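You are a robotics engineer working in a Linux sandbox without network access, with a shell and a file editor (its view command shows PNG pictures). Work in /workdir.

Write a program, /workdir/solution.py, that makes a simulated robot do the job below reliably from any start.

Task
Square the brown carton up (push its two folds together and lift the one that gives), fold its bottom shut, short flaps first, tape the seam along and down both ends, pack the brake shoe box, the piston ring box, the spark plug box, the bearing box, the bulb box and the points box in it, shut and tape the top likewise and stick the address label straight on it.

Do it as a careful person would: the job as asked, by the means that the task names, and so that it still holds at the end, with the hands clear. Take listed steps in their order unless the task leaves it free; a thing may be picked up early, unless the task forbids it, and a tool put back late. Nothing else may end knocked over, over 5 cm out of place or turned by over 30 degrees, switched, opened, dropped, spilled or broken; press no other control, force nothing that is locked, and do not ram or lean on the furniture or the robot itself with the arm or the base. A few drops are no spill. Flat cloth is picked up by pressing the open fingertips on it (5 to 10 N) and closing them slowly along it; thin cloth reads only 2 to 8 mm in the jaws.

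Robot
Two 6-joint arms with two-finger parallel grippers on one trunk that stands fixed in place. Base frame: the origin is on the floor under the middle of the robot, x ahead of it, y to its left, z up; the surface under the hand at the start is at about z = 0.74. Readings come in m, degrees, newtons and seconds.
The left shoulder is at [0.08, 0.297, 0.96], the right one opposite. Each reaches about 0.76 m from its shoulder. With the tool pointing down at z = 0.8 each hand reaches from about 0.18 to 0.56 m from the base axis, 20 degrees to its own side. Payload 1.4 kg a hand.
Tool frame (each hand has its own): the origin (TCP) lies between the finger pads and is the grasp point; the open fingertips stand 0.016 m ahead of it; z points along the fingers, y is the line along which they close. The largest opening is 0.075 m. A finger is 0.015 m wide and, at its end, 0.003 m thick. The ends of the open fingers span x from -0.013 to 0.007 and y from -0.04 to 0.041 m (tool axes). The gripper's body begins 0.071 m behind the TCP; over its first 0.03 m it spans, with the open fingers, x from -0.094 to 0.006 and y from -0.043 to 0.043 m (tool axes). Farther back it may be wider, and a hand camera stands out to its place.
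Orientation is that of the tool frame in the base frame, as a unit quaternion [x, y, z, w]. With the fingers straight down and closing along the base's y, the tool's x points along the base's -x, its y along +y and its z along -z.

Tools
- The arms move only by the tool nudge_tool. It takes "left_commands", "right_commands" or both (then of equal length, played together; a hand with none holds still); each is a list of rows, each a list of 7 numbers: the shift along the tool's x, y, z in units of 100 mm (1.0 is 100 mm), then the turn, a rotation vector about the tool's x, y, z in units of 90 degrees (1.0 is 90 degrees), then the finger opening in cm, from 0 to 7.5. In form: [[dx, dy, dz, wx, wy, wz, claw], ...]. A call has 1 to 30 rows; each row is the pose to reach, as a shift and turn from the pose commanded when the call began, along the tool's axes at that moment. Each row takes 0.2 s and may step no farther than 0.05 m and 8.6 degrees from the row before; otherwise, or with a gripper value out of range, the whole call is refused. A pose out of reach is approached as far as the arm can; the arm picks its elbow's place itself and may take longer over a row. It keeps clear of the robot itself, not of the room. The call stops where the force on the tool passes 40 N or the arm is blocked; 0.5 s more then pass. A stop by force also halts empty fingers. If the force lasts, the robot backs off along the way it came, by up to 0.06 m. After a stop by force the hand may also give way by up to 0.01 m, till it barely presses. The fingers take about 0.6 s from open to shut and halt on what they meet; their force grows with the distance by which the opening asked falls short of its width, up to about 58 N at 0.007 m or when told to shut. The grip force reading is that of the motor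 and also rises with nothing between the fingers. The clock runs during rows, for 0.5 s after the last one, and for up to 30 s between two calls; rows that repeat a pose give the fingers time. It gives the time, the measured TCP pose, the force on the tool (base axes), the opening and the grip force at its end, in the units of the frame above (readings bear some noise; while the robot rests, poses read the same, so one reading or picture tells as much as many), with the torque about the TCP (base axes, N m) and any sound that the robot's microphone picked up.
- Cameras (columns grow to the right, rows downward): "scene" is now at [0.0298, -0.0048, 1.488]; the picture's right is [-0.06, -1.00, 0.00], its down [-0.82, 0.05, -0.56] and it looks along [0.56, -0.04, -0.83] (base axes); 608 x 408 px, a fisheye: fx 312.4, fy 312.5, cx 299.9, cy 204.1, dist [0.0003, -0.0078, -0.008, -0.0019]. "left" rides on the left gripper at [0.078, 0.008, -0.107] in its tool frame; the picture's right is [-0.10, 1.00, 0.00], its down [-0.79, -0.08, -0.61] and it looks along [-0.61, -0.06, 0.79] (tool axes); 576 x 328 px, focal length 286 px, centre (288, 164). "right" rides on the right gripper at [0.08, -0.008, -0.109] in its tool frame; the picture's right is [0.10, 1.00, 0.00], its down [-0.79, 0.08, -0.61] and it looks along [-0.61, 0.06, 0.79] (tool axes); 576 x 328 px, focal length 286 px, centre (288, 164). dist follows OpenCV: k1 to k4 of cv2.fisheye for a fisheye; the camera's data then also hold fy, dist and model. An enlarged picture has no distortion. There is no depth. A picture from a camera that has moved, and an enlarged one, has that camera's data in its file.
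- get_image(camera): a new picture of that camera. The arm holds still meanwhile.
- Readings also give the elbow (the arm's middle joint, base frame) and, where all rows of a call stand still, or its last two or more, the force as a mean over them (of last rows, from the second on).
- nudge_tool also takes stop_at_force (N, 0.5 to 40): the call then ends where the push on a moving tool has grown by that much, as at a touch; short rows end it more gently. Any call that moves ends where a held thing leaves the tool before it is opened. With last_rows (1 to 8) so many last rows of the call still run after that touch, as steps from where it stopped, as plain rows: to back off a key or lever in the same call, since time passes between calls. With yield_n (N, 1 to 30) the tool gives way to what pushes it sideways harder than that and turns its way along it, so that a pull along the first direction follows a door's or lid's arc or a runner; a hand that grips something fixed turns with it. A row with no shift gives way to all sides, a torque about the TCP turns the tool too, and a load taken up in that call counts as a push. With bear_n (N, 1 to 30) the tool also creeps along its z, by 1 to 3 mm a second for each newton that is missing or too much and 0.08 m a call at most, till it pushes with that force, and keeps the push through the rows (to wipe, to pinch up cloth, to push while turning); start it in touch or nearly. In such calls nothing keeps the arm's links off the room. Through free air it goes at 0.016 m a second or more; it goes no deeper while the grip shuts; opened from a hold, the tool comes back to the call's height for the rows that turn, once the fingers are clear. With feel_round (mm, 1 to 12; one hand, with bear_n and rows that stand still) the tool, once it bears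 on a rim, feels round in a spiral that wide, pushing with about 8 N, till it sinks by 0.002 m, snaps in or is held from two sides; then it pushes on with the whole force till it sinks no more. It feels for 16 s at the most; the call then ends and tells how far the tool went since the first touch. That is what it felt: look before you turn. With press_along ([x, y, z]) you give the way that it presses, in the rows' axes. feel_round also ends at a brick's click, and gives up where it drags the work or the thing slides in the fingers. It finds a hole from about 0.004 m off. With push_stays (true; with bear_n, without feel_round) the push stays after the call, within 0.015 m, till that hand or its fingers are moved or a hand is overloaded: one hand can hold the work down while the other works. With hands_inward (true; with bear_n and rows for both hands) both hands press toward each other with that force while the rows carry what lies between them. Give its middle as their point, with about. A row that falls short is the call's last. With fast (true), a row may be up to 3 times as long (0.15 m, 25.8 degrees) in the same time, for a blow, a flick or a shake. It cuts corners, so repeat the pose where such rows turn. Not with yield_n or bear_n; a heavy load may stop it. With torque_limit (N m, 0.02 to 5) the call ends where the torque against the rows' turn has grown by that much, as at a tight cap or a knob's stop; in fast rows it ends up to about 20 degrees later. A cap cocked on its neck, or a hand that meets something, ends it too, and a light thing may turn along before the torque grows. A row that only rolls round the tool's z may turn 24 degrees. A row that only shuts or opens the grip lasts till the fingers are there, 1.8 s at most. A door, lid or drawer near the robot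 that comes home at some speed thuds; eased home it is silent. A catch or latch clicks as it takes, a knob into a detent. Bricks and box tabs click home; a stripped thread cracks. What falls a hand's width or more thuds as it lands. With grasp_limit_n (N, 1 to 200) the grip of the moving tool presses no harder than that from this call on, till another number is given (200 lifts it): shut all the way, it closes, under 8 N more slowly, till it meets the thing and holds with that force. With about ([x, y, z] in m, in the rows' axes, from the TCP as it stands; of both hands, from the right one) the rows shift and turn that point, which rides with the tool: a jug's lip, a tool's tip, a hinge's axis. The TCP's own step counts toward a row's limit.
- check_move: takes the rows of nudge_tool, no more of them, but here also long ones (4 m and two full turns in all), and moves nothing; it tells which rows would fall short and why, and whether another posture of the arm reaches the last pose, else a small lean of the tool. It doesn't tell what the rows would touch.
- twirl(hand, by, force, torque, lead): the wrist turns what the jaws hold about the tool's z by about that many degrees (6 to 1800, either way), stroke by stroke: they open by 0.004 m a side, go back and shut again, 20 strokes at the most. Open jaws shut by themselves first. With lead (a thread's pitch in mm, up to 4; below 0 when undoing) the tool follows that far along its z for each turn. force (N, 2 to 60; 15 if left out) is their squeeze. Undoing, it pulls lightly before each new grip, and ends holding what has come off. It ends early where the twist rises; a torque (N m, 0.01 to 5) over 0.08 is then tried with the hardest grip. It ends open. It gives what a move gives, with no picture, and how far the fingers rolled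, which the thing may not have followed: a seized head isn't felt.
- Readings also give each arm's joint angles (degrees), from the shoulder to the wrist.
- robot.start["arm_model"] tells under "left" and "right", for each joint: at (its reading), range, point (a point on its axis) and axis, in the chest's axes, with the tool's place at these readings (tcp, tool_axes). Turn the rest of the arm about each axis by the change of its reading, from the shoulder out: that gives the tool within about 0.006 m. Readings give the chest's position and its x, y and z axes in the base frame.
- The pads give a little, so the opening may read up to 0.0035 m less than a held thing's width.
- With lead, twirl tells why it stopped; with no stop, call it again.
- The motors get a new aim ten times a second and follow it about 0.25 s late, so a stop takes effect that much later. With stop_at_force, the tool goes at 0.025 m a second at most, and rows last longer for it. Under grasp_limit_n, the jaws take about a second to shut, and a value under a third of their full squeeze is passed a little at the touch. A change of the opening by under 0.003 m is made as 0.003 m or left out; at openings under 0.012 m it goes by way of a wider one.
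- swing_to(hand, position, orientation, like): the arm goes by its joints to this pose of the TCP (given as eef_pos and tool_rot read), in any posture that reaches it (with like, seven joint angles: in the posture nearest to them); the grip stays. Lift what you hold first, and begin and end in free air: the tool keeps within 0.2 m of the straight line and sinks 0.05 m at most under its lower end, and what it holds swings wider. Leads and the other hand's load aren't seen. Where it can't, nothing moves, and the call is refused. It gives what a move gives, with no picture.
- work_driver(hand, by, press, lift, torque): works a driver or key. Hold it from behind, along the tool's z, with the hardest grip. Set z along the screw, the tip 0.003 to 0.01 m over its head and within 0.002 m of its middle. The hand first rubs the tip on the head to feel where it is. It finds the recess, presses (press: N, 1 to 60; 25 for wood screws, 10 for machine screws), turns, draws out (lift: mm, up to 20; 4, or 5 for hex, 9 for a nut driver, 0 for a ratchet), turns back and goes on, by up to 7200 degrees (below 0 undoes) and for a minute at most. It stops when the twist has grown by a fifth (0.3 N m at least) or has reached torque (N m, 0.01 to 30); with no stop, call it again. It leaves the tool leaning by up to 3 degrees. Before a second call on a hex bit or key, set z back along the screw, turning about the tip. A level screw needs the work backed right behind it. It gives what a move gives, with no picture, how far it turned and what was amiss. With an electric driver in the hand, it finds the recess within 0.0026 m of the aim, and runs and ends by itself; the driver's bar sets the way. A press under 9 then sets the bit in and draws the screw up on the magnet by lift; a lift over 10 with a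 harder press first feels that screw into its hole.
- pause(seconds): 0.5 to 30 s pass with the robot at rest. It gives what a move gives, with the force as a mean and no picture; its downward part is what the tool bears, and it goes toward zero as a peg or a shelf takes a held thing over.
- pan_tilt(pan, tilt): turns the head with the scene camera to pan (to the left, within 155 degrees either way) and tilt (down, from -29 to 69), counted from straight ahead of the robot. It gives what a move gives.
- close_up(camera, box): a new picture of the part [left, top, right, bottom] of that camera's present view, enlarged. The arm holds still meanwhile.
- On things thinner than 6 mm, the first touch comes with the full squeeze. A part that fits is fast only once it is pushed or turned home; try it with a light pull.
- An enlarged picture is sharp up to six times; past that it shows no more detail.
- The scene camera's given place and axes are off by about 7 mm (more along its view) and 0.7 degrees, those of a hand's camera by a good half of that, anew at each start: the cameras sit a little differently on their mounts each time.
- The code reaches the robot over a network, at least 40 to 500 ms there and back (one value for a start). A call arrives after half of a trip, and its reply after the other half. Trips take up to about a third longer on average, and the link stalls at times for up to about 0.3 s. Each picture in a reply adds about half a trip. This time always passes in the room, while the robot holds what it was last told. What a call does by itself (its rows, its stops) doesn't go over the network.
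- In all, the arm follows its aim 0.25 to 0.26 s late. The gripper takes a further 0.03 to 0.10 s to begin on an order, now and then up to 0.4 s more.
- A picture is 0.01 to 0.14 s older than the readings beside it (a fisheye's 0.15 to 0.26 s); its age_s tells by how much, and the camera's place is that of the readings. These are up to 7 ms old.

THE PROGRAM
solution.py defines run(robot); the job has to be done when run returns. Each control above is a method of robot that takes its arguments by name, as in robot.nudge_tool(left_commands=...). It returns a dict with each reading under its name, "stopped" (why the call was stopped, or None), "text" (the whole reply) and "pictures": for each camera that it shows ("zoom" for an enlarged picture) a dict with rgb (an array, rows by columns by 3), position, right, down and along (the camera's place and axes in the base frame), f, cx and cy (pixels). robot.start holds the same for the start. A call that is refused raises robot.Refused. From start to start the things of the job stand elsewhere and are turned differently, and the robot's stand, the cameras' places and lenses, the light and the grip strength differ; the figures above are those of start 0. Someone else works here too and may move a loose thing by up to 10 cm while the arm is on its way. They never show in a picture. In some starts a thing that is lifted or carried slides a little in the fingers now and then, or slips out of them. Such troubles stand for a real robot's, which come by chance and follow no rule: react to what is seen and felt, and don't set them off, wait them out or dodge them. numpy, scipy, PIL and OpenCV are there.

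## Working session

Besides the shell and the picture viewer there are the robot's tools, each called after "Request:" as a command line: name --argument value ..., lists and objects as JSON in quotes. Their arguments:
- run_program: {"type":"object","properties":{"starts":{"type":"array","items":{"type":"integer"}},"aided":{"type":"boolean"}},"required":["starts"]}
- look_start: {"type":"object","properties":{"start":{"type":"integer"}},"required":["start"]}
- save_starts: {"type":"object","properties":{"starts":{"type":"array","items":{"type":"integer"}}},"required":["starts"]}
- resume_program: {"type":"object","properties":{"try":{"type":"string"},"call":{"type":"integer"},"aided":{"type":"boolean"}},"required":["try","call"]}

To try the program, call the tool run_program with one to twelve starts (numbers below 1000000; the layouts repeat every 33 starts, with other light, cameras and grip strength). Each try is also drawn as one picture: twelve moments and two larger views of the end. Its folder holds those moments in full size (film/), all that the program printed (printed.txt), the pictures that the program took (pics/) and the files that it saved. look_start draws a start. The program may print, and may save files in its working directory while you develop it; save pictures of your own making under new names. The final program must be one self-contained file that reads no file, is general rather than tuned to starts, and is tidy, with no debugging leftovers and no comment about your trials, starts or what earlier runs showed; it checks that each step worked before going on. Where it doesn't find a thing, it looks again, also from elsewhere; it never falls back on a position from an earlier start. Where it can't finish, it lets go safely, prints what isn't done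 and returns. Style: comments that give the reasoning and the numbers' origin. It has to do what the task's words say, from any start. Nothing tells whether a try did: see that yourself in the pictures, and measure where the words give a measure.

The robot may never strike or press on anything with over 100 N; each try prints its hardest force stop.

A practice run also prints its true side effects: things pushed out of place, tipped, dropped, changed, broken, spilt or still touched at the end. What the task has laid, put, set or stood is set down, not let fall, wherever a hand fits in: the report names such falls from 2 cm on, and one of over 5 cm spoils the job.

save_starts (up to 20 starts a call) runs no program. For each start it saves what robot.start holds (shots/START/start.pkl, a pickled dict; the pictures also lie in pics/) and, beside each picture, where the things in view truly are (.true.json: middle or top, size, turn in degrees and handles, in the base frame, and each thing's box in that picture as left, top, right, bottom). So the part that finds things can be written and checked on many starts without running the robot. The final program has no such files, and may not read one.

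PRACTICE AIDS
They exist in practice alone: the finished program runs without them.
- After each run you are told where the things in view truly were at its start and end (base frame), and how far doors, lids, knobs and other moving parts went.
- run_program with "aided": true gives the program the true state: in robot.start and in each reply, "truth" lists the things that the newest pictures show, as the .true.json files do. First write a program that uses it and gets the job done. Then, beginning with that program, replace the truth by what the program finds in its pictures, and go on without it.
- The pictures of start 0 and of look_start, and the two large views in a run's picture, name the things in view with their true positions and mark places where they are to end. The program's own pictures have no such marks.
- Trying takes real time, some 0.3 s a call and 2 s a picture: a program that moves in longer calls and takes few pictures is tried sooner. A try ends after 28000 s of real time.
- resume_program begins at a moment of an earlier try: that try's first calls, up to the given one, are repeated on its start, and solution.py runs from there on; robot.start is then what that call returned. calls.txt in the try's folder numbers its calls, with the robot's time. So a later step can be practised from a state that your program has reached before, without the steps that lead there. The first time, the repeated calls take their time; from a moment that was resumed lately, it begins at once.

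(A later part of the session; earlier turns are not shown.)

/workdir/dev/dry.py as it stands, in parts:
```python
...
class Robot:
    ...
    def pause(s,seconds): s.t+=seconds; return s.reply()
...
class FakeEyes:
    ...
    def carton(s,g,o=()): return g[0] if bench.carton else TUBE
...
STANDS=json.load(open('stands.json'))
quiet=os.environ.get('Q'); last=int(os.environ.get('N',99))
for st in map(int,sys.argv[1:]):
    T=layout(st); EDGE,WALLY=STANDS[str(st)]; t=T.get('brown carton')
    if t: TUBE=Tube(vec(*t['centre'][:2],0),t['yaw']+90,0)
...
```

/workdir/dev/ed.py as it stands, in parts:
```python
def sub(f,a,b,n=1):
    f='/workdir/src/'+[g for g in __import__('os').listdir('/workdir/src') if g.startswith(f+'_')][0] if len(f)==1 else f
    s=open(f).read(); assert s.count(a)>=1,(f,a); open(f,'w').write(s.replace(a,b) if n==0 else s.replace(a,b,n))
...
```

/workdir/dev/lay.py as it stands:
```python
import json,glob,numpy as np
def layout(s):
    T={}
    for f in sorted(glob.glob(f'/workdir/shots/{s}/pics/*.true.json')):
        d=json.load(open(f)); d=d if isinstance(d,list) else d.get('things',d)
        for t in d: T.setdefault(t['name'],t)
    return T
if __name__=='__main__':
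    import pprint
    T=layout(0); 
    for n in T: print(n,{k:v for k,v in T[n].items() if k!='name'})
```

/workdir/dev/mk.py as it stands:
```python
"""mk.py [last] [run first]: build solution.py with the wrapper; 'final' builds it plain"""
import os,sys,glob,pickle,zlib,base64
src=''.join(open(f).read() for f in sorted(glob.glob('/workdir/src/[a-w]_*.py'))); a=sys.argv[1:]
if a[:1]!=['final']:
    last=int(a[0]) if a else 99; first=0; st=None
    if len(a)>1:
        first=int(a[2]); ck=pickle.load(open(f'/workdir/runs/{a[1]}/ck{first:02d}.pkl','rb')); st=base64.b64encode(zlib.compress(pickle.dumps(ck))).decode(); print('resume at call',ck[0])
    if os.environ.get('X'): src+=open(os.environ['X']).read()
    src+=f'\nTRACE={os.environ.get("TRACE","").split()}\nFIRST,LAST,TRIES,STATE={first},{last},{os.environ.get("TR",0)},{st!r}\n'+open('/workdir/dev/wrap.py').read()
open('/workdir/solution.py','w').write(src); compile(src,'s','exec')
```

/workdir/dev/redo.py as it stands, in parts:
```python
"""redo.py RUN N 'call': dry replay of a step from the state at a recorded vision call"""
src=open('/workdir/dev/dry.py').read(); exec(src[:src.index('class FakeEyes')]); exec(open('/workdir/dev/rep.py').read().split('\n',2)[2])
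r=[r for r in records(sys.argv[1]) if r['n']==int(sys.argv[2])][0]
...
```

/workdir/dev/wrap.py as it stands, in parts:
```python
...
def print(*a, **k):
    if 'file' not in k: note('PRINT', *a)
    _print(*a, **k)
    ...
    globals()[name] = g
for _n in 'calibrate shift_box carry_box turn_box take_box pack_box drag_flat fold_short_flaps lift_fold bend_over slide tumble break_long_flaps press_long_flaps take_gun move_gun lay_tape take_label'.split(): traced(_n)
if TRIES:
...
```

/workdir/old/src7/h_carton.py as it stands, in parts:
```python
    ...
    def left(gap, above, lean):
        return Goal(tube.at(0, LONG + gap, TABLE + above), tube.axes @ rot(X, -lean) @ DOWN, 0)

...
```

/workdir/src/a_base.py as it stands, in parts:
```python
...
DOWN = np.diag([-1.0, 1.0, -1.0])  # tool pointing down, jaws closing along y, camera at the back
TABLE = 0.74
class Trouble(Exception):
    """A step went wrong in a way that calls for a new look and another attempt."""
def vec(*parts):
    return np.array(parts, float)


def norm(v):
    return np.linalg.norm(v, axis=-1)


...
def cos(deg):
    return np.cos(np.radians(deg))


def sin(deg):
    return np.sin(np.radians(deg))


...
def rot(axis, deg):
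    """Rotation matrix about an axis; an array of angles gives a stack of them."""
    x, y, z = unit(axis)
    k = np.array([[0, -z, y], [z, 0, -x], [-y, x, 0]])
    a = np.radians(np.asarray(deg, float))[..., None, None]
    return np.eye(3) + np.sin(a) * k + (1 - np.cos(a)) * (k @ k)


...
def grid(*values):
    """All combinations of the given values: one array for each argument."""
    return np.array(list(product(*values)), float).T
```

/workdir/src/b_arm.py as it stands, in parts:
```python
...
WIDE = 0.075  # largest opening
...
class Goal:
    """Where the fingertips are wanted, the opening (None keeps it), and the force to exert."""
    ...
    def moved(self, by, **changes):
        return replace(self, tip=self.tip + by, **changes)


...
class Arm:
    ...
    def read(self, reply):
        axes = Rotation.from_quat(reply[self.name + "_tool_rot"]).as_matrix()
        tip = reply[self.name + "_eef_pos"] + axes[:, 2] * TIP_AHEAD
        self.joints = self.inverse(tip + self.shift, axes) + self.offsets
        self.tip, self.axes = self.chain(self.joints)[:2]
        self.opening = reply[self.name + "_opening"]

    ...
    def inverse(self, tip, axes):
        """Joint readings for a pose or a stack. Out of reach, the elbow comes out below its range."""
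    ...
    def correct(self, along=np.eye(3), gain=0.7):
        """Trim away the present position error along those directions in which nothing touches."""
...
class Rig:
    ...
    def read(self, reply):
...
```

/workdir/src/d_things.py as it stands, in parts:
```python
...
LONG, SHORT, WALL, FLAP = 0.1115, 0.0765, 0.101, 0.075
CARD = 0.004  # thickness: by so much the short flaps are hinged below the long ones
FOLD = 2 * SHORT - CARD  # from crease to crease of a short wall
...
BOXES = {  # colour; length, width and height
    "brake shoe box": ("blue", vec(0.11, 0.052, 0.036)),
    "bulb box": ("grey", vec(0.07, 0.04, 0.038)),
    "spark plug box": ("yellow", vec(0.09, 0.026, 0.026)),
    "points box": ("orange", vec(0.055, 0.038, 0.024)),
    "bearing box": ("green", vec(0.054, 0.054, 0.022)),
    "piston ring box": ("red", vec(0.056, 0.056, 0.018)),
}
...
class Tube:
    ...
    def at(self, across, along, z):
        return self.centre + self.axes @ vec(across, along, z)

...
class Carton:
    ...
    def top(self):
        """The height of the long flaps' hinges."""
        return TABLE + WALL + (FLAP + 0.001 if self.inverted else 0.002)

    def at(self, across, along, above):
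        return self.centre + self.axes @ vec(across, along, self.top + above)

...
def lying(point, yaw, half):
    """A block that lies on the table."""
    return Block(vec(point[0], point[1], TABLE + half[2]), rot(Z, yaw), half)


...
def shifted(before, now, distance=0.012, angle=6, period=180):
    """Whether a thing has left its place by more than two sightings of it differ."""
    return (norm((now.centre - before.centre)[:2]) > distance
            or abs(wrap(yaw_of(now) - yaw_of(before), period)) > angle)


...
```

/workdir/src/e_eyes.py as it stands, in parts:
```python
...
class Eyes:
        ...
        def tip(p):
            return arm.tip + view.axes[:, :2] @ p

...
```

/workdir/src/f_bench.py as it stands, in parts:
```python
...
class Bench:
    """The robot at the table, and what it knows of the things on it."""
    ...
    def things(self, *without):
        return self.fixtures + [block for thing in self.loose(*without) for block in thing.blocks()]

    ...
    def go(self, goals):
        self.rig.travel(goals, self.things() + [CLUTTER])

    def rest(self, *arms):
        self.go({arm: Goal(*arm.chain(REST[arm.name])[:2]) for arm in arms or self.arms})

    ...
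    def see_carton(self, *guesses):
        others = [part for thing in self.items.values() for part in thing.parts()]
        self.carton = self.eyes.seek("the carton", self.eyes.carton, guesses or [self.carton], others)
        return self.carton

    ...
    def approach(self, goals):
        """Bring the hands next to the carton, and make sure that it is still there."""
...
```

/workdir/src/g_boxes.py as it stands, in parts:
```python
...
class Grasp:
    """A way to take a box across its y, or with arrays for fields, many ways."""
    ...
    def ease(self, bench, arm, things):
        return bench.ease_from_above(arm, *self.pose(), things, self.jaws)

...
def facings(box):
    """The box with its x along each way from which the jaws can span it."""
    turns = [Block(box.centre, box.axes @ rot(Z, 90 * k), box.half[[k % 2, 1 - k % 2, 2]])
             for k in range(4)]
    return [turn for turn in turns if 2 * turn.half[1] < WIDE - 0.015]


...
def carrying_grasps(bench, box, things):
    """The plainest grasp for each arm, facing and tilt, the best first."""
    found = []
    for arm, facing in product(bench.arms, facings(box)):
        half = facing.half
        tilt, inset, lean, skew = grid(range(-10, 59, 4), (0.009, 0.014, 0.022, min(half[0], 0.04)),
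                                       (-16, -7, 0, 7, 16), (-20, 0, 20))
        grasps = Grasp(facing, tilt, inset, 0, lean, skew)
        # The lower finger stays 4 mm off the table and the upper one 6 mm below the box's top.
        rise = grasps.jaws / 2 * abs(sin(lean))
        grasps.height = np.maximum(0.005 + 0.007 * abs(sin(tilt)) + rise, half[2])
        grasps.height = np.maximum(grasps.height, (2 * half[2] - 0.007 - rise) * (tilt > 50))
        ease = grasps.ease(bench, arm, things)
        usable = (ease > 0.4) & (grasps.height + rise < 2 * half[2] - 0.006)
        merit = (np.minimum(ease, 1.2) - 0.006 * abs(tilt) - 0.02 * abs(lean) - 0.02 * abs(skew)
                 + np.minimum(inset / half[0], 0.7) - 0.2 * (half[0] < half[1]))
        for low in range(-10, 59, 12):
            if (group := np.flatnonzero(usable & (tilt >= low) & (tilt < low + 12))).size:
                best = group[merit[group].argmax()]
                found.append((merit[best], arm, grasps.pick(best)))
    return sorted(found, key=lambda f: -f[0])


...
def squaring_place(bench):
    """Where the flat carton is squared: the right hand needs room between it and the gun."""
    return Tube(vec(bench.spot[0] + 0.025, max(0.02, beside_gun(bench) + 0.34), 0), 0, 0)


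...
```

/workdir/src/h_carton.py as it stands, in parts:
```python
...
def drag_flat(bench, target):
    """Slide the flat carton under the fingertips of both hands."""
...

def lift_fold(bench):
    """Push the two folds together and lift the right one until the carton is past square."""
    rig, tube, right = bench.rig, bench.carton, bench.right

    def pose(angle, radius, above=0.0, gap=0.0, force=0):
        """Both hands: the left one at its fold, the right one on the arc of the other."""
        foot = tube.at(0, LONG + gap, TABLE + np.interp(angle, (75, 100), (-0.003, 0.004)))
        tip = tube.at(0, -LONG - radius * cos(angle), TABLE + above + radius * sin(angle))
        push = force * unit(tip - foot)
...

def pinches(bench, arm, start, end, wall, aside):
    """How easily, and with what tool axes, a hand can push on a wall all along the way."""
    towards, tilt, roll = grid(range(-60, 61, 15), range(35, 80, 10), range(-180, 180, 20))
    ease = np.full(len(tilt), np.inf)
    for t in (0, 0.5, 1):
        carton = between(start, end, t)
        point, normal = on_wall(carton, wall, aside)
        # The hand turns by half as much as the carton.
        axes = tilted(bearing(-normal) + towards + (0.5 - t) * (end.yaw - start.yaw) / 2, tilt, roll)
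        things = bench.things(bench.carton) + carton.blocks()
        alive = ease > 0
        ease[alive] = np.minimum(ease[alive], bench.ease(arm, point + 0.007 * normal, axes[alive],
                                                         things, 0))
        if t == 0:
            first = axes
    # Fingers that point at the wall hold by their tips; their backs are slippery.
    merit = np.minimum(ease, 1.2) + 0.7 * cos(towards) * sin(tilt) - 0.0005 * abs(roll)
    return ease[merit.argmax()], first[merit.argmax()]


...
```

```bash
cd /workdir; cat src/b_arm.py
```

```text
# ------------------------------------------------------------------------------------------- arms

# Joint ranges and link lengths are those of robot.start["arm_model"], less 2 degrees at each stop.
# The elbow (third joint) is straight at 13.8 degrees; bent to 24, it costs only 2 mm of reach.
JOINT_LOW = vec(-146, -86, 24, -86, 4, -116)
JOINT_HIGH = vec(171, 116, 173, 86, 176, 116)
UPPER_ARM, FOREARM, FOREARM_KINK, WRIST_LINK = 0.264, 0.25224, 13.761, 0.074
TIP_AHEAD = 0.016  # the fingertips stand this far ahead of the TCP
TIP_TO_WRIST = vec(-0.044, 0, -0.1823)  # in tool axes
STIFFNESS = vec(80, 80, 80, 10, 10, 10)  # N m per radian: how the joints give under a steady push
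WIDE = 0.075  # largest opening
TOOL_DOWN = vec(0, 25, 105, 50, 90, 0)  # a posture in the middle of the work
STAND = Block(np.zeros(3), np.eye(3), vec(0.182, 0.45, 0.862))  # check_move keeps the hands out


def slack(q):
    """Degrees left to the nearest joint stop; negative if a posture can't be taken."""
    return np.minimum(q - JOINT_LOW, JOINT_HIGH - q).min(-1)


@lru_cache
def hand_spheres(opening, camera_side):
    """The gripper in tool axes about the fingertips: wedge fingers, body, wrist, camera stalk."""
    spheres = []
    for z, back, thick in ((0, -0.006, 0.003), (-0.012, -0.015, 0.004), (-0.024, -0.025, 0.006),
                           (-0.036, -0.035, 0.01), (-0.049, -0.048, 0.014), (-0.061, -0.07, 0.019),
                           (-0.072, -0.094, 0.023)):
        spheres += [(x, side * (opening / 2 + thick), z, 0)
                    for x in np.linspace(back, 0.006, 3) for side in (-1, 1)]
    for x, side in product((-0.094, -0.044, 0.006), (-1, 0, 1)):
        spheres += [(x, side * max(0.043, opening / 2 + 0.026), -0.082, 0),
                    (x, side * 0.043, -0.111, 0)]
    spheres += [(-0.044, 0, z, 0.03) for z in (-0.096, -0.126, -0.151)]
    spheres += [(0.086, 0.008 * camera_side, -0.138, 0.0135),
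                (0.05, 0, -0.14, 0.007), (0.02, 0, -0.14, 0.007)]
    return np.array(spheres)


@dataclass
class Goal:
    """Where the fingertips are wanted, the opening (None keeps it), and the force to exert."""

    tip: np.ndarray
    axes: np.ndarray
    jaws: float = None
    push: np.ndarray = field(default_factory=lambda: np.zeros(3))

    def moved(self, by, **changes):
        return replace(self, tip=self.tip + by, **changes)


@dataclass
class Load:
    """What a hand holds, in tool axes about the fingertips."""

    name: str
    thing: object
    source: object = None  # the thing as it lay before, in the base frame
    width: float = 0.0  # between the jaws
    weight: float = 0.0
    contact: np.ndarray = field(default_factory=lambda: np.zeros(3))  # where a push acts


class Arm:
    """Kinematics and state of one arm. Poses are those of the point between the fingertips."""

    def __init__(self, name):
        self.name = name
        self.side = 1 if name == "left" else -1
        self.base = vec(0.06, 0.3 * self.side, 0.96)
        self.flange = np.array([[1, 0, 0], [0, 0, -self.side], [0, self.side, 0]], float)
        self.trim = np.zeros(3)  # added to every aim, against friction and sag
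        self.offsets, self.shift = np.zeros(6), np.zeros(3)  # true minus read: joints, base
        self.load = None
        self.tip = self.axes = self.joints = self.opening = None  # readings
        self.aim = self.sent = None  # the goal last asked for, and the pose sent for it

    def calibrate(self, offsets, shift):
        """Take joint offsets into account. The readings are nearly right with the tool pointing
        down, so the base is shifted to make up for the offsets there, and then by shift more."""
        self.offsets, self.shift = offsets, np.zeros(3)
        self.shift = shift + self.chain(TOOL_DOWN, raw=True)[0] - self.chain(TOOL_DOWN)[0]

    def read(self, reply):
        axes = Rotation.from_quat(reply[self.name + "_tool_rot"]).as_matrix()
        tip = reply[self.name + "_eef_pos"] + axes[:, 2] * TIP_AHEAD
        self.joints = self.inverse(tip + self.shift, axes) + self.offsets
        self.tip, self.axes = self.chain(self.joints)[:2]
        self.opening = reply[self.name + "_opening"]

    def resync(self):
        """After a stop of either arm the robot takes the measured pose for the commanded one."""
        jaws = self.aim.jaws if self.aim else self.opening
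        self.aim = Goal(self.tip, self.axes, jaws)
        self.sent = Goal(*self.chain(self.joints, raw=True)[:2], jaws)
        self.trim = np.zeros(3)

    def with_jaws(self, goal):
        return replace(goal, jaws=self.aim.jaws) if goal.jaws is None else goal

    def chain(self, q, raw=False):
        """For joint readings (one set or a stack): tip, tool axes, joint points and joint axes.
        With raw, as the robot itself reckons them."""
        base = self.base if raw else self.base + self.shift
        q = np.moveaxis(q if raw else q + self.offsets, -1, 0)
        swivel = rot(Z, -self.side * q[0])
        up, across = swivel[..., 2], swivel[..., 1]
        upper, fore, link = (swivel @ rot(Y, a) for a in
                             (q[1], q[1] + q[2] - FOREARM_KINK, q[1] + q[2] + q[3]))
        shoulder = base + 0.02 * swivel[..., 0]
        elbow = shoulder + UPPER_ARM * upper[..., 2]
        cuff = elbow + FOREARM * fore[..., 2]
        wrist = cuff + WRIST_LINK * link[..., 2]
        axes = link @ rot(X, -self.side * q[4]) @ self.flange @ rot(Z, -self.side * q[5])
        points = [base + 0 * wrist, shoulder, elbow, cuff, wrist, wrist]
        hinges = [-self.side * up, across, across, across, -self.side * link[..., 0],
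                  -self.side * axes[..., 2]]
        return wrist - axes @ TIP_TO_WRIST, axes, np.stack(points, -2), np.stack(hinges, -2)

    def inverse(self, tip, axes):
        """Joint readings for a pose or a stack. Out of reach, the elbow comes out below its range."""
        reach = tip + axes @ TIP_TO_WRIST - self.base - self.shift
        swivel = bearing(reach)
        local = rot(Z, -swivel) @ axes
        pitch = np.degrees(np.arctan2(local[..., 0, 2], local[..., 2, 2]))
        out = norm(reach[..., :2]) - 0.02 - WRIST_LINK * sin(pitch)
        up = reach[..., 2] - WRIST_LINK * cos(pitch)
        bend = (out**2 + up**2 - UPPER_ARM**2 - FOREARM**2) / (2 * UPPER_ARM * FOREARM)
        elbow = np.degrees(np.arccos(np.clip(bend, -1, 1)))
        lift = np.degrees(np.arctan2(out, up)
                          - np.arctan2(FOREARM * sin(elbow), UPPER_ARM + FOREARM * cos(elbow)))
        elbow = elbow + FOREARM_KINK - 170 * np.maximum(0, bend - 1)
        wrist = np.degrees(np.arccos(np.clip(-self.side * local[..., 1, 2], -1, 1)))
        roll = bearing((rot(Y, -pitch) @ local)[..., 0, :])
        return np.stack([-self.side * swivel, lift, elbow, wrap(pitch - lift - elbow), wrist,
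                         self.side * roll], -1) - self.offsets

    def solve(self, tip, axes):
        """Joint angles within range. If need be the tool leans, so that the tip stays on target."""
        q = self.inverse(tip, axes)
        start = np.clip(q, JOINT_LOW, JOINT_HIGH)
        if np.array_equal(q, start):
            return q

        def miss(joints):
            there, held, _, _ = self.chain(joints)
            return np.r_[(there - tip) * 1e4, turn_between(axes, held)]  # 1 mm counts as 10 degrees

        return least_squares(miss, start, bounds=(JOINT_LOW - 1e-6, JOINT_HIGH + 1e-6), xtol=1e-4).x

    def command(self, goal):
        """The pose to send, so that the soft joints end up at the goal and exert its push."""
        q = self.solve(goal.tip + self.trim, goal.axes)
        tip, axes, points, hinges = self.chain(q)
        forces = [(tip, goal.push)]
        if self.load:
            forces = [(tip + axes @ self.load.contact, goal.push),
                      (tip + axes @ self.load.thing.centre, Z * self.load.weight)]
        torque = sum((hinges * np.cross(at - points, force)).sum(1) for at, force in forces)
        q = np.clip(q + np.degrees(torque / STIFFNESS), JOINT_LOW, JOINT_HIGH)
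        return Goal(*self.chain(q, raw=True)[:2], goal.jaws)

    def spheres(self, q, opening=None):
        """The hand, its load and then, as the last 13, the links, for one or more postures."""
        tip, axes, points, hinges = self.chain(q)
        hand = hand_spheres(self.aim.jaws if opening is None else opening, self.side)
        if self.load:
            hand = np.vstack([hand, self.load.thing.points()])
        _, shoulder, elbow, cuff, wrist, _ = np.moveaxis(points, -2, 0)
        links = [wrist, wrist + hinges[..., 4, :] * self.side * 0.05, cuff]
        links += [lerp(a, b, t) for a, b in ((cuff, elbow), (elbow, shoulder))
                  for t in (0.2, 0.4, 0.6, 0.8, 1)]
        centres = np.concatenate([tip[..., None, :] + hand[:, :3] @ np.swapaxes(axes, -1, -2),
                                  np.stack(links, -2)], -2)
        radii = np.r_[hand[:, 3], 0.035, 0.035, [0.046] * 6, [0.05] * 5]
        return np.concatenate([centres, centres[..., :1] * 0 + radii[:, None]], -1)

    def contact(self, pose=None):
        """The working point (the fingertips, or that of a held tool) in a pose or as read."""
        pose = pose or self
        return pose.tip + pose.axes @ self.load.contact if self.load else pose.tip

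    def holding(self, place):
        """The goal that brings what is held to a place."""
        axes = place.axes @ self.load.thing.axes.T
        return Goal(place.centre - axes @ self.load.thing.centre, axes, 0)

    def holds(self):
        """The pads give, so the opening reads up to 3.5 mm less than the width."""
        return -0.007 < self.opening - self.load.width < 0.004

    def correct(self, along=np.eye(3), gain=0.7):
        """Trim away the present position error along those directions in which nothing touches."""
        error = self.contact(self.aim) - self.contact()
        for direction in along:
            self.trim = self.trim + gain * direction * np.clip(error @ direction, -0.012, 0.012)
        self.trim = np.clip(self.trim, -0.02, 0.02)
        return max(abs(error @ direction) for direction in along)


class Rig:
    """Both arms: straight moves in contact, and planned moves through free air."""

    def __init__(self, robot):
        self.robot = robot
        self.left, self.right = self.arms = Arm("left"), Arm("right")
        self.heard = []
        self.adrift = False
        self.random = np.random.default_rng(0)
        self.read(robot.start)
        for arm in self.arms:
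            arm.resync()

    def read(self, reply):
        if "left_eef_pos" in reply:
            for arm in self.arms:
                arm.read(reply)
        for line in reply["text"].splitlines():
            if line.startswith("heard:"):
                self.heard += line[6:].replace(",", " ").split()
        return reply

    def pause(self, seconds):
        self.read(self.robot.pause(seconds=seconds))

    def anchor(self, arm):
        """Rows are relative, and a stop leaves their origin some mm in doubt. This move is not."""
        pose = arm.sent
        self.read(self.robot.swing_to(
            hand=arm.name, position=(pose.tip - TIP_AHEAD * pose.axes[:, 2]).tolist(),
            orientation=Rotation.from_matrix(pose.axes).as_quat().tolist()))

    def send(self, poses, **options):
        """Play lists of poses {arm: [Goal]} together, split into the rows and calls allowed."""
        rows = {arm: [arm.sent] for arm in poses}
        for k in range(len(next(iter(poses.values())))):
            legs = {arm: (rows[arm][-1], poses[arm][k]) for arm in poses}
            count = max(steps(*leg, 0.035, 7.5) for leg in legs.values())
            for arm, leg in legs.items():
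                rows[arm] += [blend(*leg, (i + 1) / count) for i in range(count)]
        for first in range(1, len(next(iter(rows.values()))), 30):
            commands = {arm.name + "_commands": [row(arm.sent, p) for p in path[first:first + 30]]
                        for arm, path in rows.items()}
            reply = self.read(self.robot.nudge_tool(**commands, **options))
            for arm, path in rows.items():
                arm.sent = path[first:first + 30][-1]
            if reply["stopped"] or "out of reach" in reply["text"]:
                for arm in self.arms:
                    arm.resync()
                self.adrift = True
                raise Trouble(reply["stopped"] or "a pose was out of reach")

    def move(self, paths, step=0.02, turn=6, hold=0, **options):
        """Straight lines through {arm: goal or list of goals}; step and turn are per 0.2 s row."""
        paths = {arm: path if isinstance(path, list) else [path] for arm, path in paths.items()}
        poses = {arm: [] for arm in paths}
        for goals in zip(*paths.values()):
            goals = [arm.with_jaws(goal) for arm, goal in zip(paths, goals)]
            count = max(steps(arm.aim, goal, step, turn) for arm, goal in zip(paths, goals))
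            for arm, goal in zip(paths, goals):
                poses[arm] += [arm.command(blend(arm.aim, goal, (i + 1) / count))
                               for i in range(count)]
                arm.aim = goal
        self.send({arm: path + path[-1:] * hold for arm, path in poses.items()}, **options)

    def settle(self, *arms, within=0.0015):
        """Trim the arms onto their aims; they have to be in free air."""
        for _ in range(4):
            if max(arm.correct() for arm in arms) < within:
                break
            self.move({arm: arm.aim for arm in arms}, hold=1)

    def grip(self, arm, opening, force=200):
        self.move({arm: replace(arm.aim, jaws=opening)}, hold=4, grasp_limit_n=force)

    def other(self, arm):
        return self.right if arm is self.left else self.left

    def clearance(self, arm, q, things, opening=None):
        return self.gaps(arm, q, things, opening).min(0)

    def gaps(self, arm, q, things, opening):
        """The arm's distances to the table, each of the things, its stand and the other arm."""
        body = arm.spheres(q, opening)
        hand = body[..., :-13, :]
        gaps = [body[..., 2] - body[..., 3] - TABLE] + [thing.gap(body) for thing in things]
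        gaps.append(STAND.gap(hand[..., :len(hand_spheres(0, arm.side)), :]))
        gaps.append(norm(hand[..., :2]) - hand[..., 3] - 0.09)  # the head's mast
        gaps.append(norm(hand[..., :2] - arm.base[:2]) - hand[..., 3] - 0.075)  # own shoulder
        gaps.append(apart(body, self.other(arm).spheres(self.other(arm).joints)[::2]))
        return np.array([gap.min(-1) for gap in gaps])

    def route(self, arm, start, end, things, opening):
        """Postures from start to end that keep 2 cm off everything, or less near the two ends."""
        ends = np.array([start, end])
        tips, gaps = arm.chain(ends)[0], self.gaps(arm, ends, things, opening)

        def free(a, b):
            q = np.linspace(a, b, int(abs(b - a).max() / 2.5) + 2)
            needed = (gaps[:, None] - 0.003 + 0.2 * cdist(arm.chain(q)[0], tips)).min(-1)
            return (self.gaps(arm, q, things, opening) >= np.minimum(needed, 0.02)).all()

        if free(start, end):
            return [start, end]
        # Grow a random tree from either end, each node kept as the path that leads to it.
        trees = [[[start]], [[end]]]
        for k in range(2000):
            own, other = trees[k % 2], trees[1 - k % 2]
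            path = own[self.random.integers(len(own))]
            q = np.clip(path[-1] + self.random.normal(0, 1, 6) * vec(9, 9, 9, 12, 12, 15),
                        JOINT_LOW, JOINT_HIGH)
            if not free(path[-1], q):
                continue
            own.append(path + [q])
            nearest = min(other, key=lambda p: norm(p[-1] - q))
            if free(q, nearest[-1]):
                path = (own[-1] + nearest[::-1])[::-1 if k % 2 else 1]
                short, i = [start], 0
                while i < len(path) - 1:
                    i = next(j for j in range(len(path) - 1, i, -1)
                             if j == i + 1 or free(path[i], path[j]))
                    short.append(path[i])
                return short
        raise Trouble(f"no free way for the {arm.name} arm")

    def way(self, arm, goal, things):
        """One posture a row on the way to a goal, no part of the hand faster than 0.14 m/s."""
        start, end = arm.solve(arm.aim.tip, arm.aim.axes), arm.solve(goal.tip, goal.axes)
        route = self.route(arm, start, end, things, max(goal.jaws, arm.aim.jaws))
        postures = []
        for a, b in zip(route, route[1:]):
            swept = norm(np.diff(arm.spheres(np.linspace(a, b, 5))[..., :3], axis=0)).sum(0).max()
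            count = int(max(swept / 0.028, abs(b - a).max() / 7)) + 1
            postures += list(np.linspace(a, b, count + 1)[1:])
        return postures

    def travel(self, goals, things):
        """Go to {arm: goal} through free air; both at once unless they would come near each other."""
        goals = {arm: arm.with_jaws(goal) for arm, goal in goals.items()}
        ways = {arm: self.way(arm, goal, things) for arm, goal in goals.items()}
        count = max(map(len, ways.values())) + 1
        ways = {arm: way + way[-1:] * (count - len(way)) for arm, way in ways.items()}
        if len(ways) == 2:
            bodies = zip(*(arm.spheres(np.array(way)) for arm, way in ways.items()))
            if min(apart(a, b).min() for a, b in bodies) < 0.02:
                for arm, goal in goals.items():
                    self.travel({arm: goal}, things)
                return
        for arm, goal in goals.items():
            arm.aim, arm.trim = goal, np.zeros(3)
        self.send({arm: [arm.command(Goal(*arm.chain(q)[:2], arm.aim.jaws)) for q in way]
                   for arm, way in ways.items()})


def apart(spheres, others):
    """Distances between two arms, less 0.012 for the parts that the spheres leave out."""
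    distances = cdist(spheres[..., :3].reshape(-1, 3), others[:, :3]) - others[:, 3]
    return distances.min(1).reshape(spheres.shape[:-1]) - spheres[..., 3] - 0.012


def steps(a, b, step, turn):
    """How many rows it takes from one goal to the next; a force builds up by 3 N a row."""
    return int(max(norm(b.tip - a.tip) / step, norm(turn_between(a.axes, b.axes)) / turn,
                   norm(b.push - a.push) / 3) - 1e-6) + 1


def blend(a, b, t):
    return Goal(lerp(a.tip, b.tip, t), a.axes @ turned(turn_between(a.axes, b.axes) * t), b.jaws,
                lerp(a.push, b.push, t))


def row(origin, pose):
    """A pose as a row of nudge_tool: the TCP's shift in 0.1 m, the turn in 90 degrees, cm."""
    shift = pose.tip - origin.tip - (pose.axes[:, 2] - origin.axes[:, 2]) * TIP_AHEAD
    return [*(shift @ origin.axes * 10).tolist(),
            *(turn_between(origin.axes, pose.axes) / 90).tolist(),
            float(np.clip(pose.jaws, 0, WIDE) * 100)]
```

```bash
cd /workdir/dev; cat ed.py; python - <<'E'
exec(open('/workdir/dev/ed.py').read())
s=open('/workdir/src/h_carton.py').read()
a=s.index('def lift_fold(bench):'); b=s.index('def pinches(')
new='''def fold_hands(tube, angle, inward=0, down=0, gap=0.0, depth=None):
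    """Both hands on the folds of a carton that has risen so far, pushing so.

    The left fingertips stand on the table at the left fold, until the wall above them leans out.
    The open right hand hooks the right fold: the outer pad lies against it, and the inner finger
    on the top wall. Or else the outer finger reaches only to a depth below the top.
    """
    away = np.interp(angle, (110, 135), (0, 1))
    foot = Goal(tube.at(0, LONG + gap + 0.1 * away, TABLE - 0.003 + 0.055 * away),
                tube.axes @ rot(X, -np.interp(angle, (45, 100), (42, 58))) @ DOWN, 0,
                -inward * tube.axes[:, 1])
    lean = np.interp(angle, (40, 90), (15, 25))
    axes = tube.axes @ rot(X, lean) @ DOWN
    depth = WIDE * sin(lean) if depth is None else depth
    under = depth * min(sin(lean) / cos(lean), cos(angle) / sin(angle))
    outer = tube.at(0, under - gap - LONG - FOLD * cos(angle),
                    TABLE + 2 * CARD + FOLD * sin(angle) - depth)
    return foot, Goal(outer + WIDE / 2 * axes[:, 1], axes, WIDE, tube.axes @ vec(0, inward, -down))


def start_fold(bench, move):
    """Open the flat carton to 38 degrees. It is a straight strut that gives only to a push in
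    line with its creases: on the upper layer of the right fold, 9 to 12.5 mm above the table."""
    right = bench.right

    def span():
        return norm(bench.left.tip - (right.tip - WIDE / 2 * right.axes[:, 1]))

    move([(2, 0, 0, 0.012, 0.025)], step=0.005, hold=2)  # the finger feels for the table
    table = 0.025 - (right.tip[2] - right.aim.tip[2])
    for depth in table - vec(0.0095, 0.008, 0.011):
        for _ in range(5):  # the hand's height changes as it moves in, so it is trimmed there
            move([(2, 0, 0, 0.008, depth)], step=0.008, hold=1)
            move([(2, 3, 0, -0.003, depth)], step=0.005, hold=2)
            if right.correct([Z]) < 0.0012:
                break
        if span() < 2 * LONG + FOLD - 0.02:  # the finger has slid over the fold
            continue
        move([(2, 13, 0, -0.002, depth)], hold=2)
        flat = span()
        stages = [(a, f, f * 0.4 * sin(a - 2), -0.002, depth) for a, f in ((12, 13), (25, 12), (38, 10))]
        move(stages, step=0.006, hold=1)
        if span() < flat - 0.005:  # by 12 mm if it has opened, not at all if it has only tipped
            return
        move(stages[1::-1] + [(2, 3, 0, 0, depth)], step=0.01)
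    raise Trouble("the fold does not give")


def lift_fold(bench, seconds):
    """Push the two folds together and lift the right one, on until the carton leans over as far
    as its creases go. They spring back by about 45 degrees; the longer they are held, the less."""
    rig, tube = bench.rig, bench.carton

    def move(stages, **options):
        paths = zip(*(fold_hands(tube, *stage) for stage in stages))
        rig.move(dict(zip(bench.arms, map(list, paths))), **options)

    def pushing(angle):
        """Never aimed above the left fold, or the light carton would tip up."""
        angles = (10, 38, 55, 90, 110, 135)
        return (angle, np.interp(angle, angles, (9, 9, 7, 3, 1.5, 0)),
                np.interp(angle, angles, (2, 3.5, 4.5, 6, 6.5, 7)))

    flat = tube.rise < 8
    start = 2 if flat else tube.rise
    outside = (start, 0, 0, 0.012, 0.002 if flat else None)
    bench.approach({arm: goal.moved(0.05 * Z)
                    for arm, goal in zip(bench.arms, fold_hands(tube, *outside))})
    move([outside], step=0.012)
    if flat:
        start_fold(bench, move)
        start = 45
    bench.right.trim = np.zeros(3)
    move([pushing(angle) for angle in np.linspace(start, 110, 9)], step=0.008, hold=1)
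    for arm in bench.arms:  # only past upright does the push from above go the right way
        arm.correct([tube.axes[:, 1]], gain=1)
    move([pushing(angle) for angle in (110, 110, 110, 118, 126, 135)], step=0.008)
    rig.pause(seconds)
    back = [fold_hands(tube, angle, gap=gap)[1].moved(gap * Z)
            for angle, gap in ((135, 0), (120, 0.005), (100, 0.015), (75, 0.025), (75, 0.06))]
    rig.move({bench.right: back}, step=0.012)
    bench.carton = replace(tube, rise=88)
    bench.rest()
    bench.see_carton(bench.carton, tube)


def square(bench):
    bench.see_carton()
    for _ in range(3):
        if bench.carton.rise < 8 and shifted(bench.carton, squaring_place(bench), 0.015, 6):
            drag_flat(bench, squaring_place(bench))
    for seconds in (3, 8, 20):
        if bench.carton.rise < 85:
            lift_fold(bench, seconds)
    if bench.carton.rise < 85:
        raise Trouble("the carton is not square")


'''
open('/workdir/src/h_carton.py','w').write(s[:a]+new+s[b:])
E
sed -i 's/lift_fold bend_over/lift_fold start_fold/' wrap.py; cat base.py
```

```text
def sub(f,a,b,n=1):
    f='/workdir/src/'+[g for g in __import__('os').listdir('/workdir/src') if g.startswith(f+'_')][0] if len(f)==1 else f
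    s=open(f).read(); assert s.count(a)>=1,(f,a); open(f,'w').write(s.replace(a,b) if n==0 else s.replace(a,b,n))
def cut(f,a,b,new):
    f='/workdir/src/'+[g for g in __import__('os').listdir('/workdir/src') if g.startswith(f+'_')][0] if len(f)==1 else f
    s=open(f).read(); i=s.index(a); j=s.index(b,i) if b else len(s); open(f,'w').write(s[:i]+new+s[j:])
import glob,pickle,sys,time,json,os
SRC=[f for f in sorted(glob.glob('/workdir/src/[a-w]_*.py'))]
exec(compile(''.join(open(f).read() for f in SRC),'SRC','exec'))
np.set_printoptions(precision=3,suppress=True,linewidth=200)
def loadpic(f):
    d=json.load(open(f[:-4]+'.json')); d={k:(np.array(v) if isinstance(v,list) else v) for k,v in d.items()}; d['rgb']=cv2.imread(f)[...,::-1].copy(); return d
def resample(pics,point,size,head):
    """what close_up would give, made from pictures taken from the same place"""
    al=unit(point-head['position']); r=unit(np.cross(head['down'],al)); dn=np.cross(al,r); f=304/np.tan(size/2/norm(point-head['position']))
    u,v=np.meshgrid(np.arange(608)+.5-304,np.arange(608)+.5-304); rays=u[...,None]*r+v[...,None]*dn+f*al; out=np.full((608,608,3),90,np.uint8)
    for p in sorted(pics,key=lambda p:p['f']):
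        x,y,z=(rays@p[k] for k in('right','down','along'))
        if p.get('model')=='fisheye':
            q=np.hypot(x,y); t=np.arctan2(q,z); k=p['dist']; t=t*(1+k[0]*t**2+k[1]*t**4+k[2]*t**6+k[3]*t**8); x,y=x*t/q,y*t/q
        else: x,y=x/z,y/z
        mx,my=(p['cx']-.5+p['f']*x).astype('f4'),(p['cy']-.5+p['f']*y).astype('f4'); H,W=p['rgb'].shape[:2]; ok=(mx>0)&(mx<W-1)&(my>0)&(my<H-1)
        out[ok]=cv2.remap(p['rgb'],mx,my,cv2.INTER_LINEAR)[ok]
    return dict(rgb=out,position=head['position'],right=r,down=dn,along=al,f=f,cx=304,cy=304)
class OffEyes(Eyes):
    def __init__(s,pics,head): s.pics,s.head=pics,head; s.mount,s.cast=np.zeros(6),np.zeros(2); s.views=[]
    def view(s,point,size,shrink=2):
        v=View(resample(s.pics,point,size,s.head),s.mount,s.cast,shrink); s.views.append(v); return v
def overlay(v,parts,size=None):
    im=cv2.resize(v.picture['rgb'],v.shape[::-1],interpolation=cv2.INTER_AREA)[...,::-1].copy()
    im[v.hidden]=im[v.hidden]//2+np.uint8([60,0,0]); cv2.drawContours(im,cv2.findContours(v.draw(parts),0,1)[0],-1,(0,255,0)); return im if size is None else cv2.resize(im,(size,size))
```

```bash
cd /workdir/dev; python - <<'E'
exec(open('/workdir/dev/ed.py').read())
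sub('h','move([(2, 0, 0, 0.012, 0.025)]','move([(2, 0, 0, 0.018, 0.025)]')
E
cat > q.py <<'E'
src=open('/workdir/dev/dry.py').read(); exec(src[:src.index('for st in map(int')])
M={}; NOTE=[]
for st,name in ((2,'piston ring box'),(4,'piston ring box'),(32,'points box')):
    T=layout(st); EDGE,WALLY=STANDS[str(st)]
    robot=Robot(); robot.hook=lambda C:0; bench=Bench(robot); bench.fixtures.append(bench.eyes.card); bench.rest()
    box=lying(T[name]['centre'],T[name]['yaw'],BOXES[name][1]/2)
    print(st,EDGE,WALLY,{n[:3]:(T[n]['centre'][:2],T[n]['yaw']) for n in list(BOXES)+['brown carton']})
    for m,arm,g in carrying_grasps(bench,box,bench.things()): print('  ',round(m,2),arm.name,g.tilt,g.inset,g.height,g.lean,g.skew)
    for arm,f in product(bench.arms,facings(box)):
        if f.axes[0,0]<0.2: continue
        for tilt in (50,54,56,58,62):
          for h in (0.011,0.012,0.014,0.017):
            g=Grasp(f,np.array([tilt]),0.009,h,0,0)
            tip,ax=g.pose(); 
            e=[bench.ease(arm,tip+u*Z,ax,bench.things(),g.jaws)[0] for u in (0,0.06)]
            if min(e)>-0.5: print('     ',arm.name,tilt,h,np.round(e,2),arm.inverse(tip,ax).round(),arm.inverse(tip+.06*Z,ax).round())
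E
python q.py; N=3 Q=1 python dry.py 0 3 7
```

```text
2 0.343 -0.533 {'bra': ([0.731, 0.26], 60.0), 'bul': ([0.473, 0.189], 166.0), 'spa': ([0.492, 0.28], 49.0), 'poi': ([0.681, 0.403], -51.0), 'bea': ([0.592, 0.182], -28.0), 'pis': ([0.749, 0.058], 79.0), 'bro': ([0.47, -0.02], -87.0)}
      left 54 0.011 [0.46 0.24] [[21. 86. 28. 13. 98.  6.]] [[21. 80. 26. 21. 98.  6.]]
      left 54 0.012 [0.47 0.22] [[21. 86. 28. 13. 98.  6.]] [[21. 80. 26. 21. 98.  6.]]
      left 54 0.014 [0.49 0.18] [[21. 85. 28. 13. 98.  6.]] [[21. 80. 25. 21. 98.  6.]]
      left 54 0.017 [0.51 0.11] [[21. 85. 28. 14. 98.  6.]] [[21. 80. 25. 22. 98.  6.]]
      left 56 0.011 [0.56 1.49] [[21. 82. 36.  6. 99.  6.]] [[21. 76. 36. 13. 99.  6.]]
      left 56 0.012 [0.73 1.48] [[21. 82. 36.  6. 99.  6.]] [[21. 76. 36. 13. 99.  6.]]
      left 56 0.014 [1.06 1.47] [[21. 82. 36.  6. 99.  6.]] [[21. 75. 36. 13. 99.  6.]]
      left 56 0.017 [1.56 1.43] [[21. 81. 36.  6. 99.  6.]] [[21. 75. 35. 14. 99.  6.]]
      left 58 0.011 [-0.38  2.31] [[22. 80. 42.  0. 99.  6.]] [[22. 73. 42.  7. 99.  6.]]
      left 58 0.012 [-0.22  2.3 ] [[22. 80. 42.  0. 99.  6.]] [[22. 73. 42.  7. 99.  6.]]
      left 58 0.014 [0.12 2.29] [[22. 80. 42.  0. 99.  6.]] [[22. 73. 42.  7. 99.  6.]]
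      left 58 0.017 [0.62 2.27] [[22. 79. 42.  1. 99.  6.]] [[22. 73. 42.  8. 99.  6.]]
== start 0 0.243 -0.533
   making room  {} l:poi(-2,22) >0.43,0.38 l:spa(-2,40) >0.42,0.45 l:pis(18,22) >0.31,0.43
== start 3 0.243 -0.633
   making room  {} l:bea(-2,22) >0.42,0.38 l:bul(-2,35) >0.33,0.38 l:spa(-2,40,l-7,s0) >0.43,0.30 l:poi(26,14) >0.31,0.30 l:pis(38,22) >0.60,0.28
== start 7 0.343 -0.583
   making room  {} l:pis(-2,22) >0.38,0.38 l:spa(-2,40) >0.40,0.29 l:poi(46,14) >0.55,0.33Traceback (most recent call last):
  File "/workdir/dev/q.py", line 7, in <module>
    print(st,EDGE,WALLY,{n[:3]:(T[n]['centre'][:2],T[n]['yaw']) for n in list(BOXES)+['brown carton']})
                                ~^^^
KeyError: 'brown carton'
```

```bash
cd /workdir/dev; python - <<'E'
exec(open('/workdir/dev/ed.py').read())
sub('g','''        tilt, inset, lean, skew = grid(range(-10, 59, 4), (0.009, 0.014, 0.022, min(half[0], 0.04)),
                                       (-16, -7, 0, 7, 16), (-20, 0, 20))''','''        tilt, inset, lean, skew = grid(np.r_[-10:50:4, 50:60:2], (0.009, 0.014, 0.022, min(half[0], 0.04)),
                                       (-16, -7, 0, 7, 16), (-20, 0, 20))''')
sub('g','''(2 * half[2] - 0.007 - rise) * (tilt > 50))''','''(2 * half[2] - 0.0061 - rise) * (tilt > 50))''')
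E
(B=1 Q=1 python dry.py 2 4 > /tmp/a.txt &  B=1 Q=1 python dry.py 32 5 > /tmp/b.txt; wait); cat /tmp/a.txt /tmp/b.txt
```

```text
== start 2 0.343 -0.533
   making room  {} l:bul(-2,35) >0.41,0.38 l:spa(-2,40) >0.40,0.45 l:bea(18,22) >0.49,0.41 l:pis(56,9,l0,s-20) >0.58,0.41
   packing the boxes  {'lean': (13, 'left', [0.39, 0.1, 0.96], 'miss 0')} l:bul(10,20) l:spa(20,22) l:poi(38,14) >0.40,0.38 l:poi(20,18) l:bra(54,40,l-7,s-20) >0.41,0.30 l:bra(10,26) l:bea(0,20) l:pis(-5,20)
== start 4 0.343 -0.433
   making room  {} l:poi(-2,22) >0.38,0.43 l:spa(14,40) >0.53,0.50 r:pis(52,9) >0.38,0.32 l:pis(-2,22) >0.50,0.56
the brake shoe box can't be got at; trying again
the brake shoe box can't be got at; trying again
the brake shoe box can't be got at; trying again
   packing the boxes TROUBLE the brake shoe box can't be got at ['l:poi(20,18)', 'l:bul(10,20)', 'l:spa(20,22)', 'STUCK bra', 'STUCK bra', 'STUCK bra', 'STUCK bra']
== start 32 0.293 -0.633
   making room  {} l:spa(-2,40) >0.42,0.38 l:bea(2,22) >0.47,0.32 r:pis(52,22) >0.45,0.23 STUCK pis l:bul(38,35) >0.68,0.38 l:pis(-2,22) >0.38,0.30 l:poi(56,9) >0.65,0.24
   packing the boxes  {'lean': (12, 'left', [0.36, 0.1, 0.97], 'miss 0')} l:spa(20,22) l:bra(25,26) l:poi(30,18) l:bul(30,20) l:bea(0,20) l:pis(0,20)
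== start 5 0.293 -0.583
   making room TROUBLE there is no good place for the piston ring box ['l:bul(-2,35)', '>0.36,0.30', 'l:pis(52,28,l0,s20)', '>0.47,0.30', 'STUCK pis', 'TURN bul', 'STUCK pis', 'TURN bul', 'STUCK pis', 'TURN bul', 'STUCK pis', 'TURN bul', 'STUCK pis', 'TURN bul', 'STUCK pis', 'TURN bul', 'STUCK pis', 'TURN bul', 'STUCK pis', 'TURN bul', 'STUCK pis', 'TURN bul', 'STUCK pis', 'TURN bul', 'STUCK pis', 'TURN bul', 'STUCK pis', 'TURN bul', 'STUCK pis', 'TURN bul', 'STUCK pis', 'TURN bul', 'STUCK pis', 'TURN bul', 'STUCK pis', 'TURN bul']
```

```bash
cd /workdir/dev; python mk.py 3; (B=1 Q=1 nohup python dry.py 8 14 15 16 18 19 20 21 22 24 25 26 27 28 29 30 31 > /tmp/dryall.txt 2>&1 &) 
```

```text
(no output)
```

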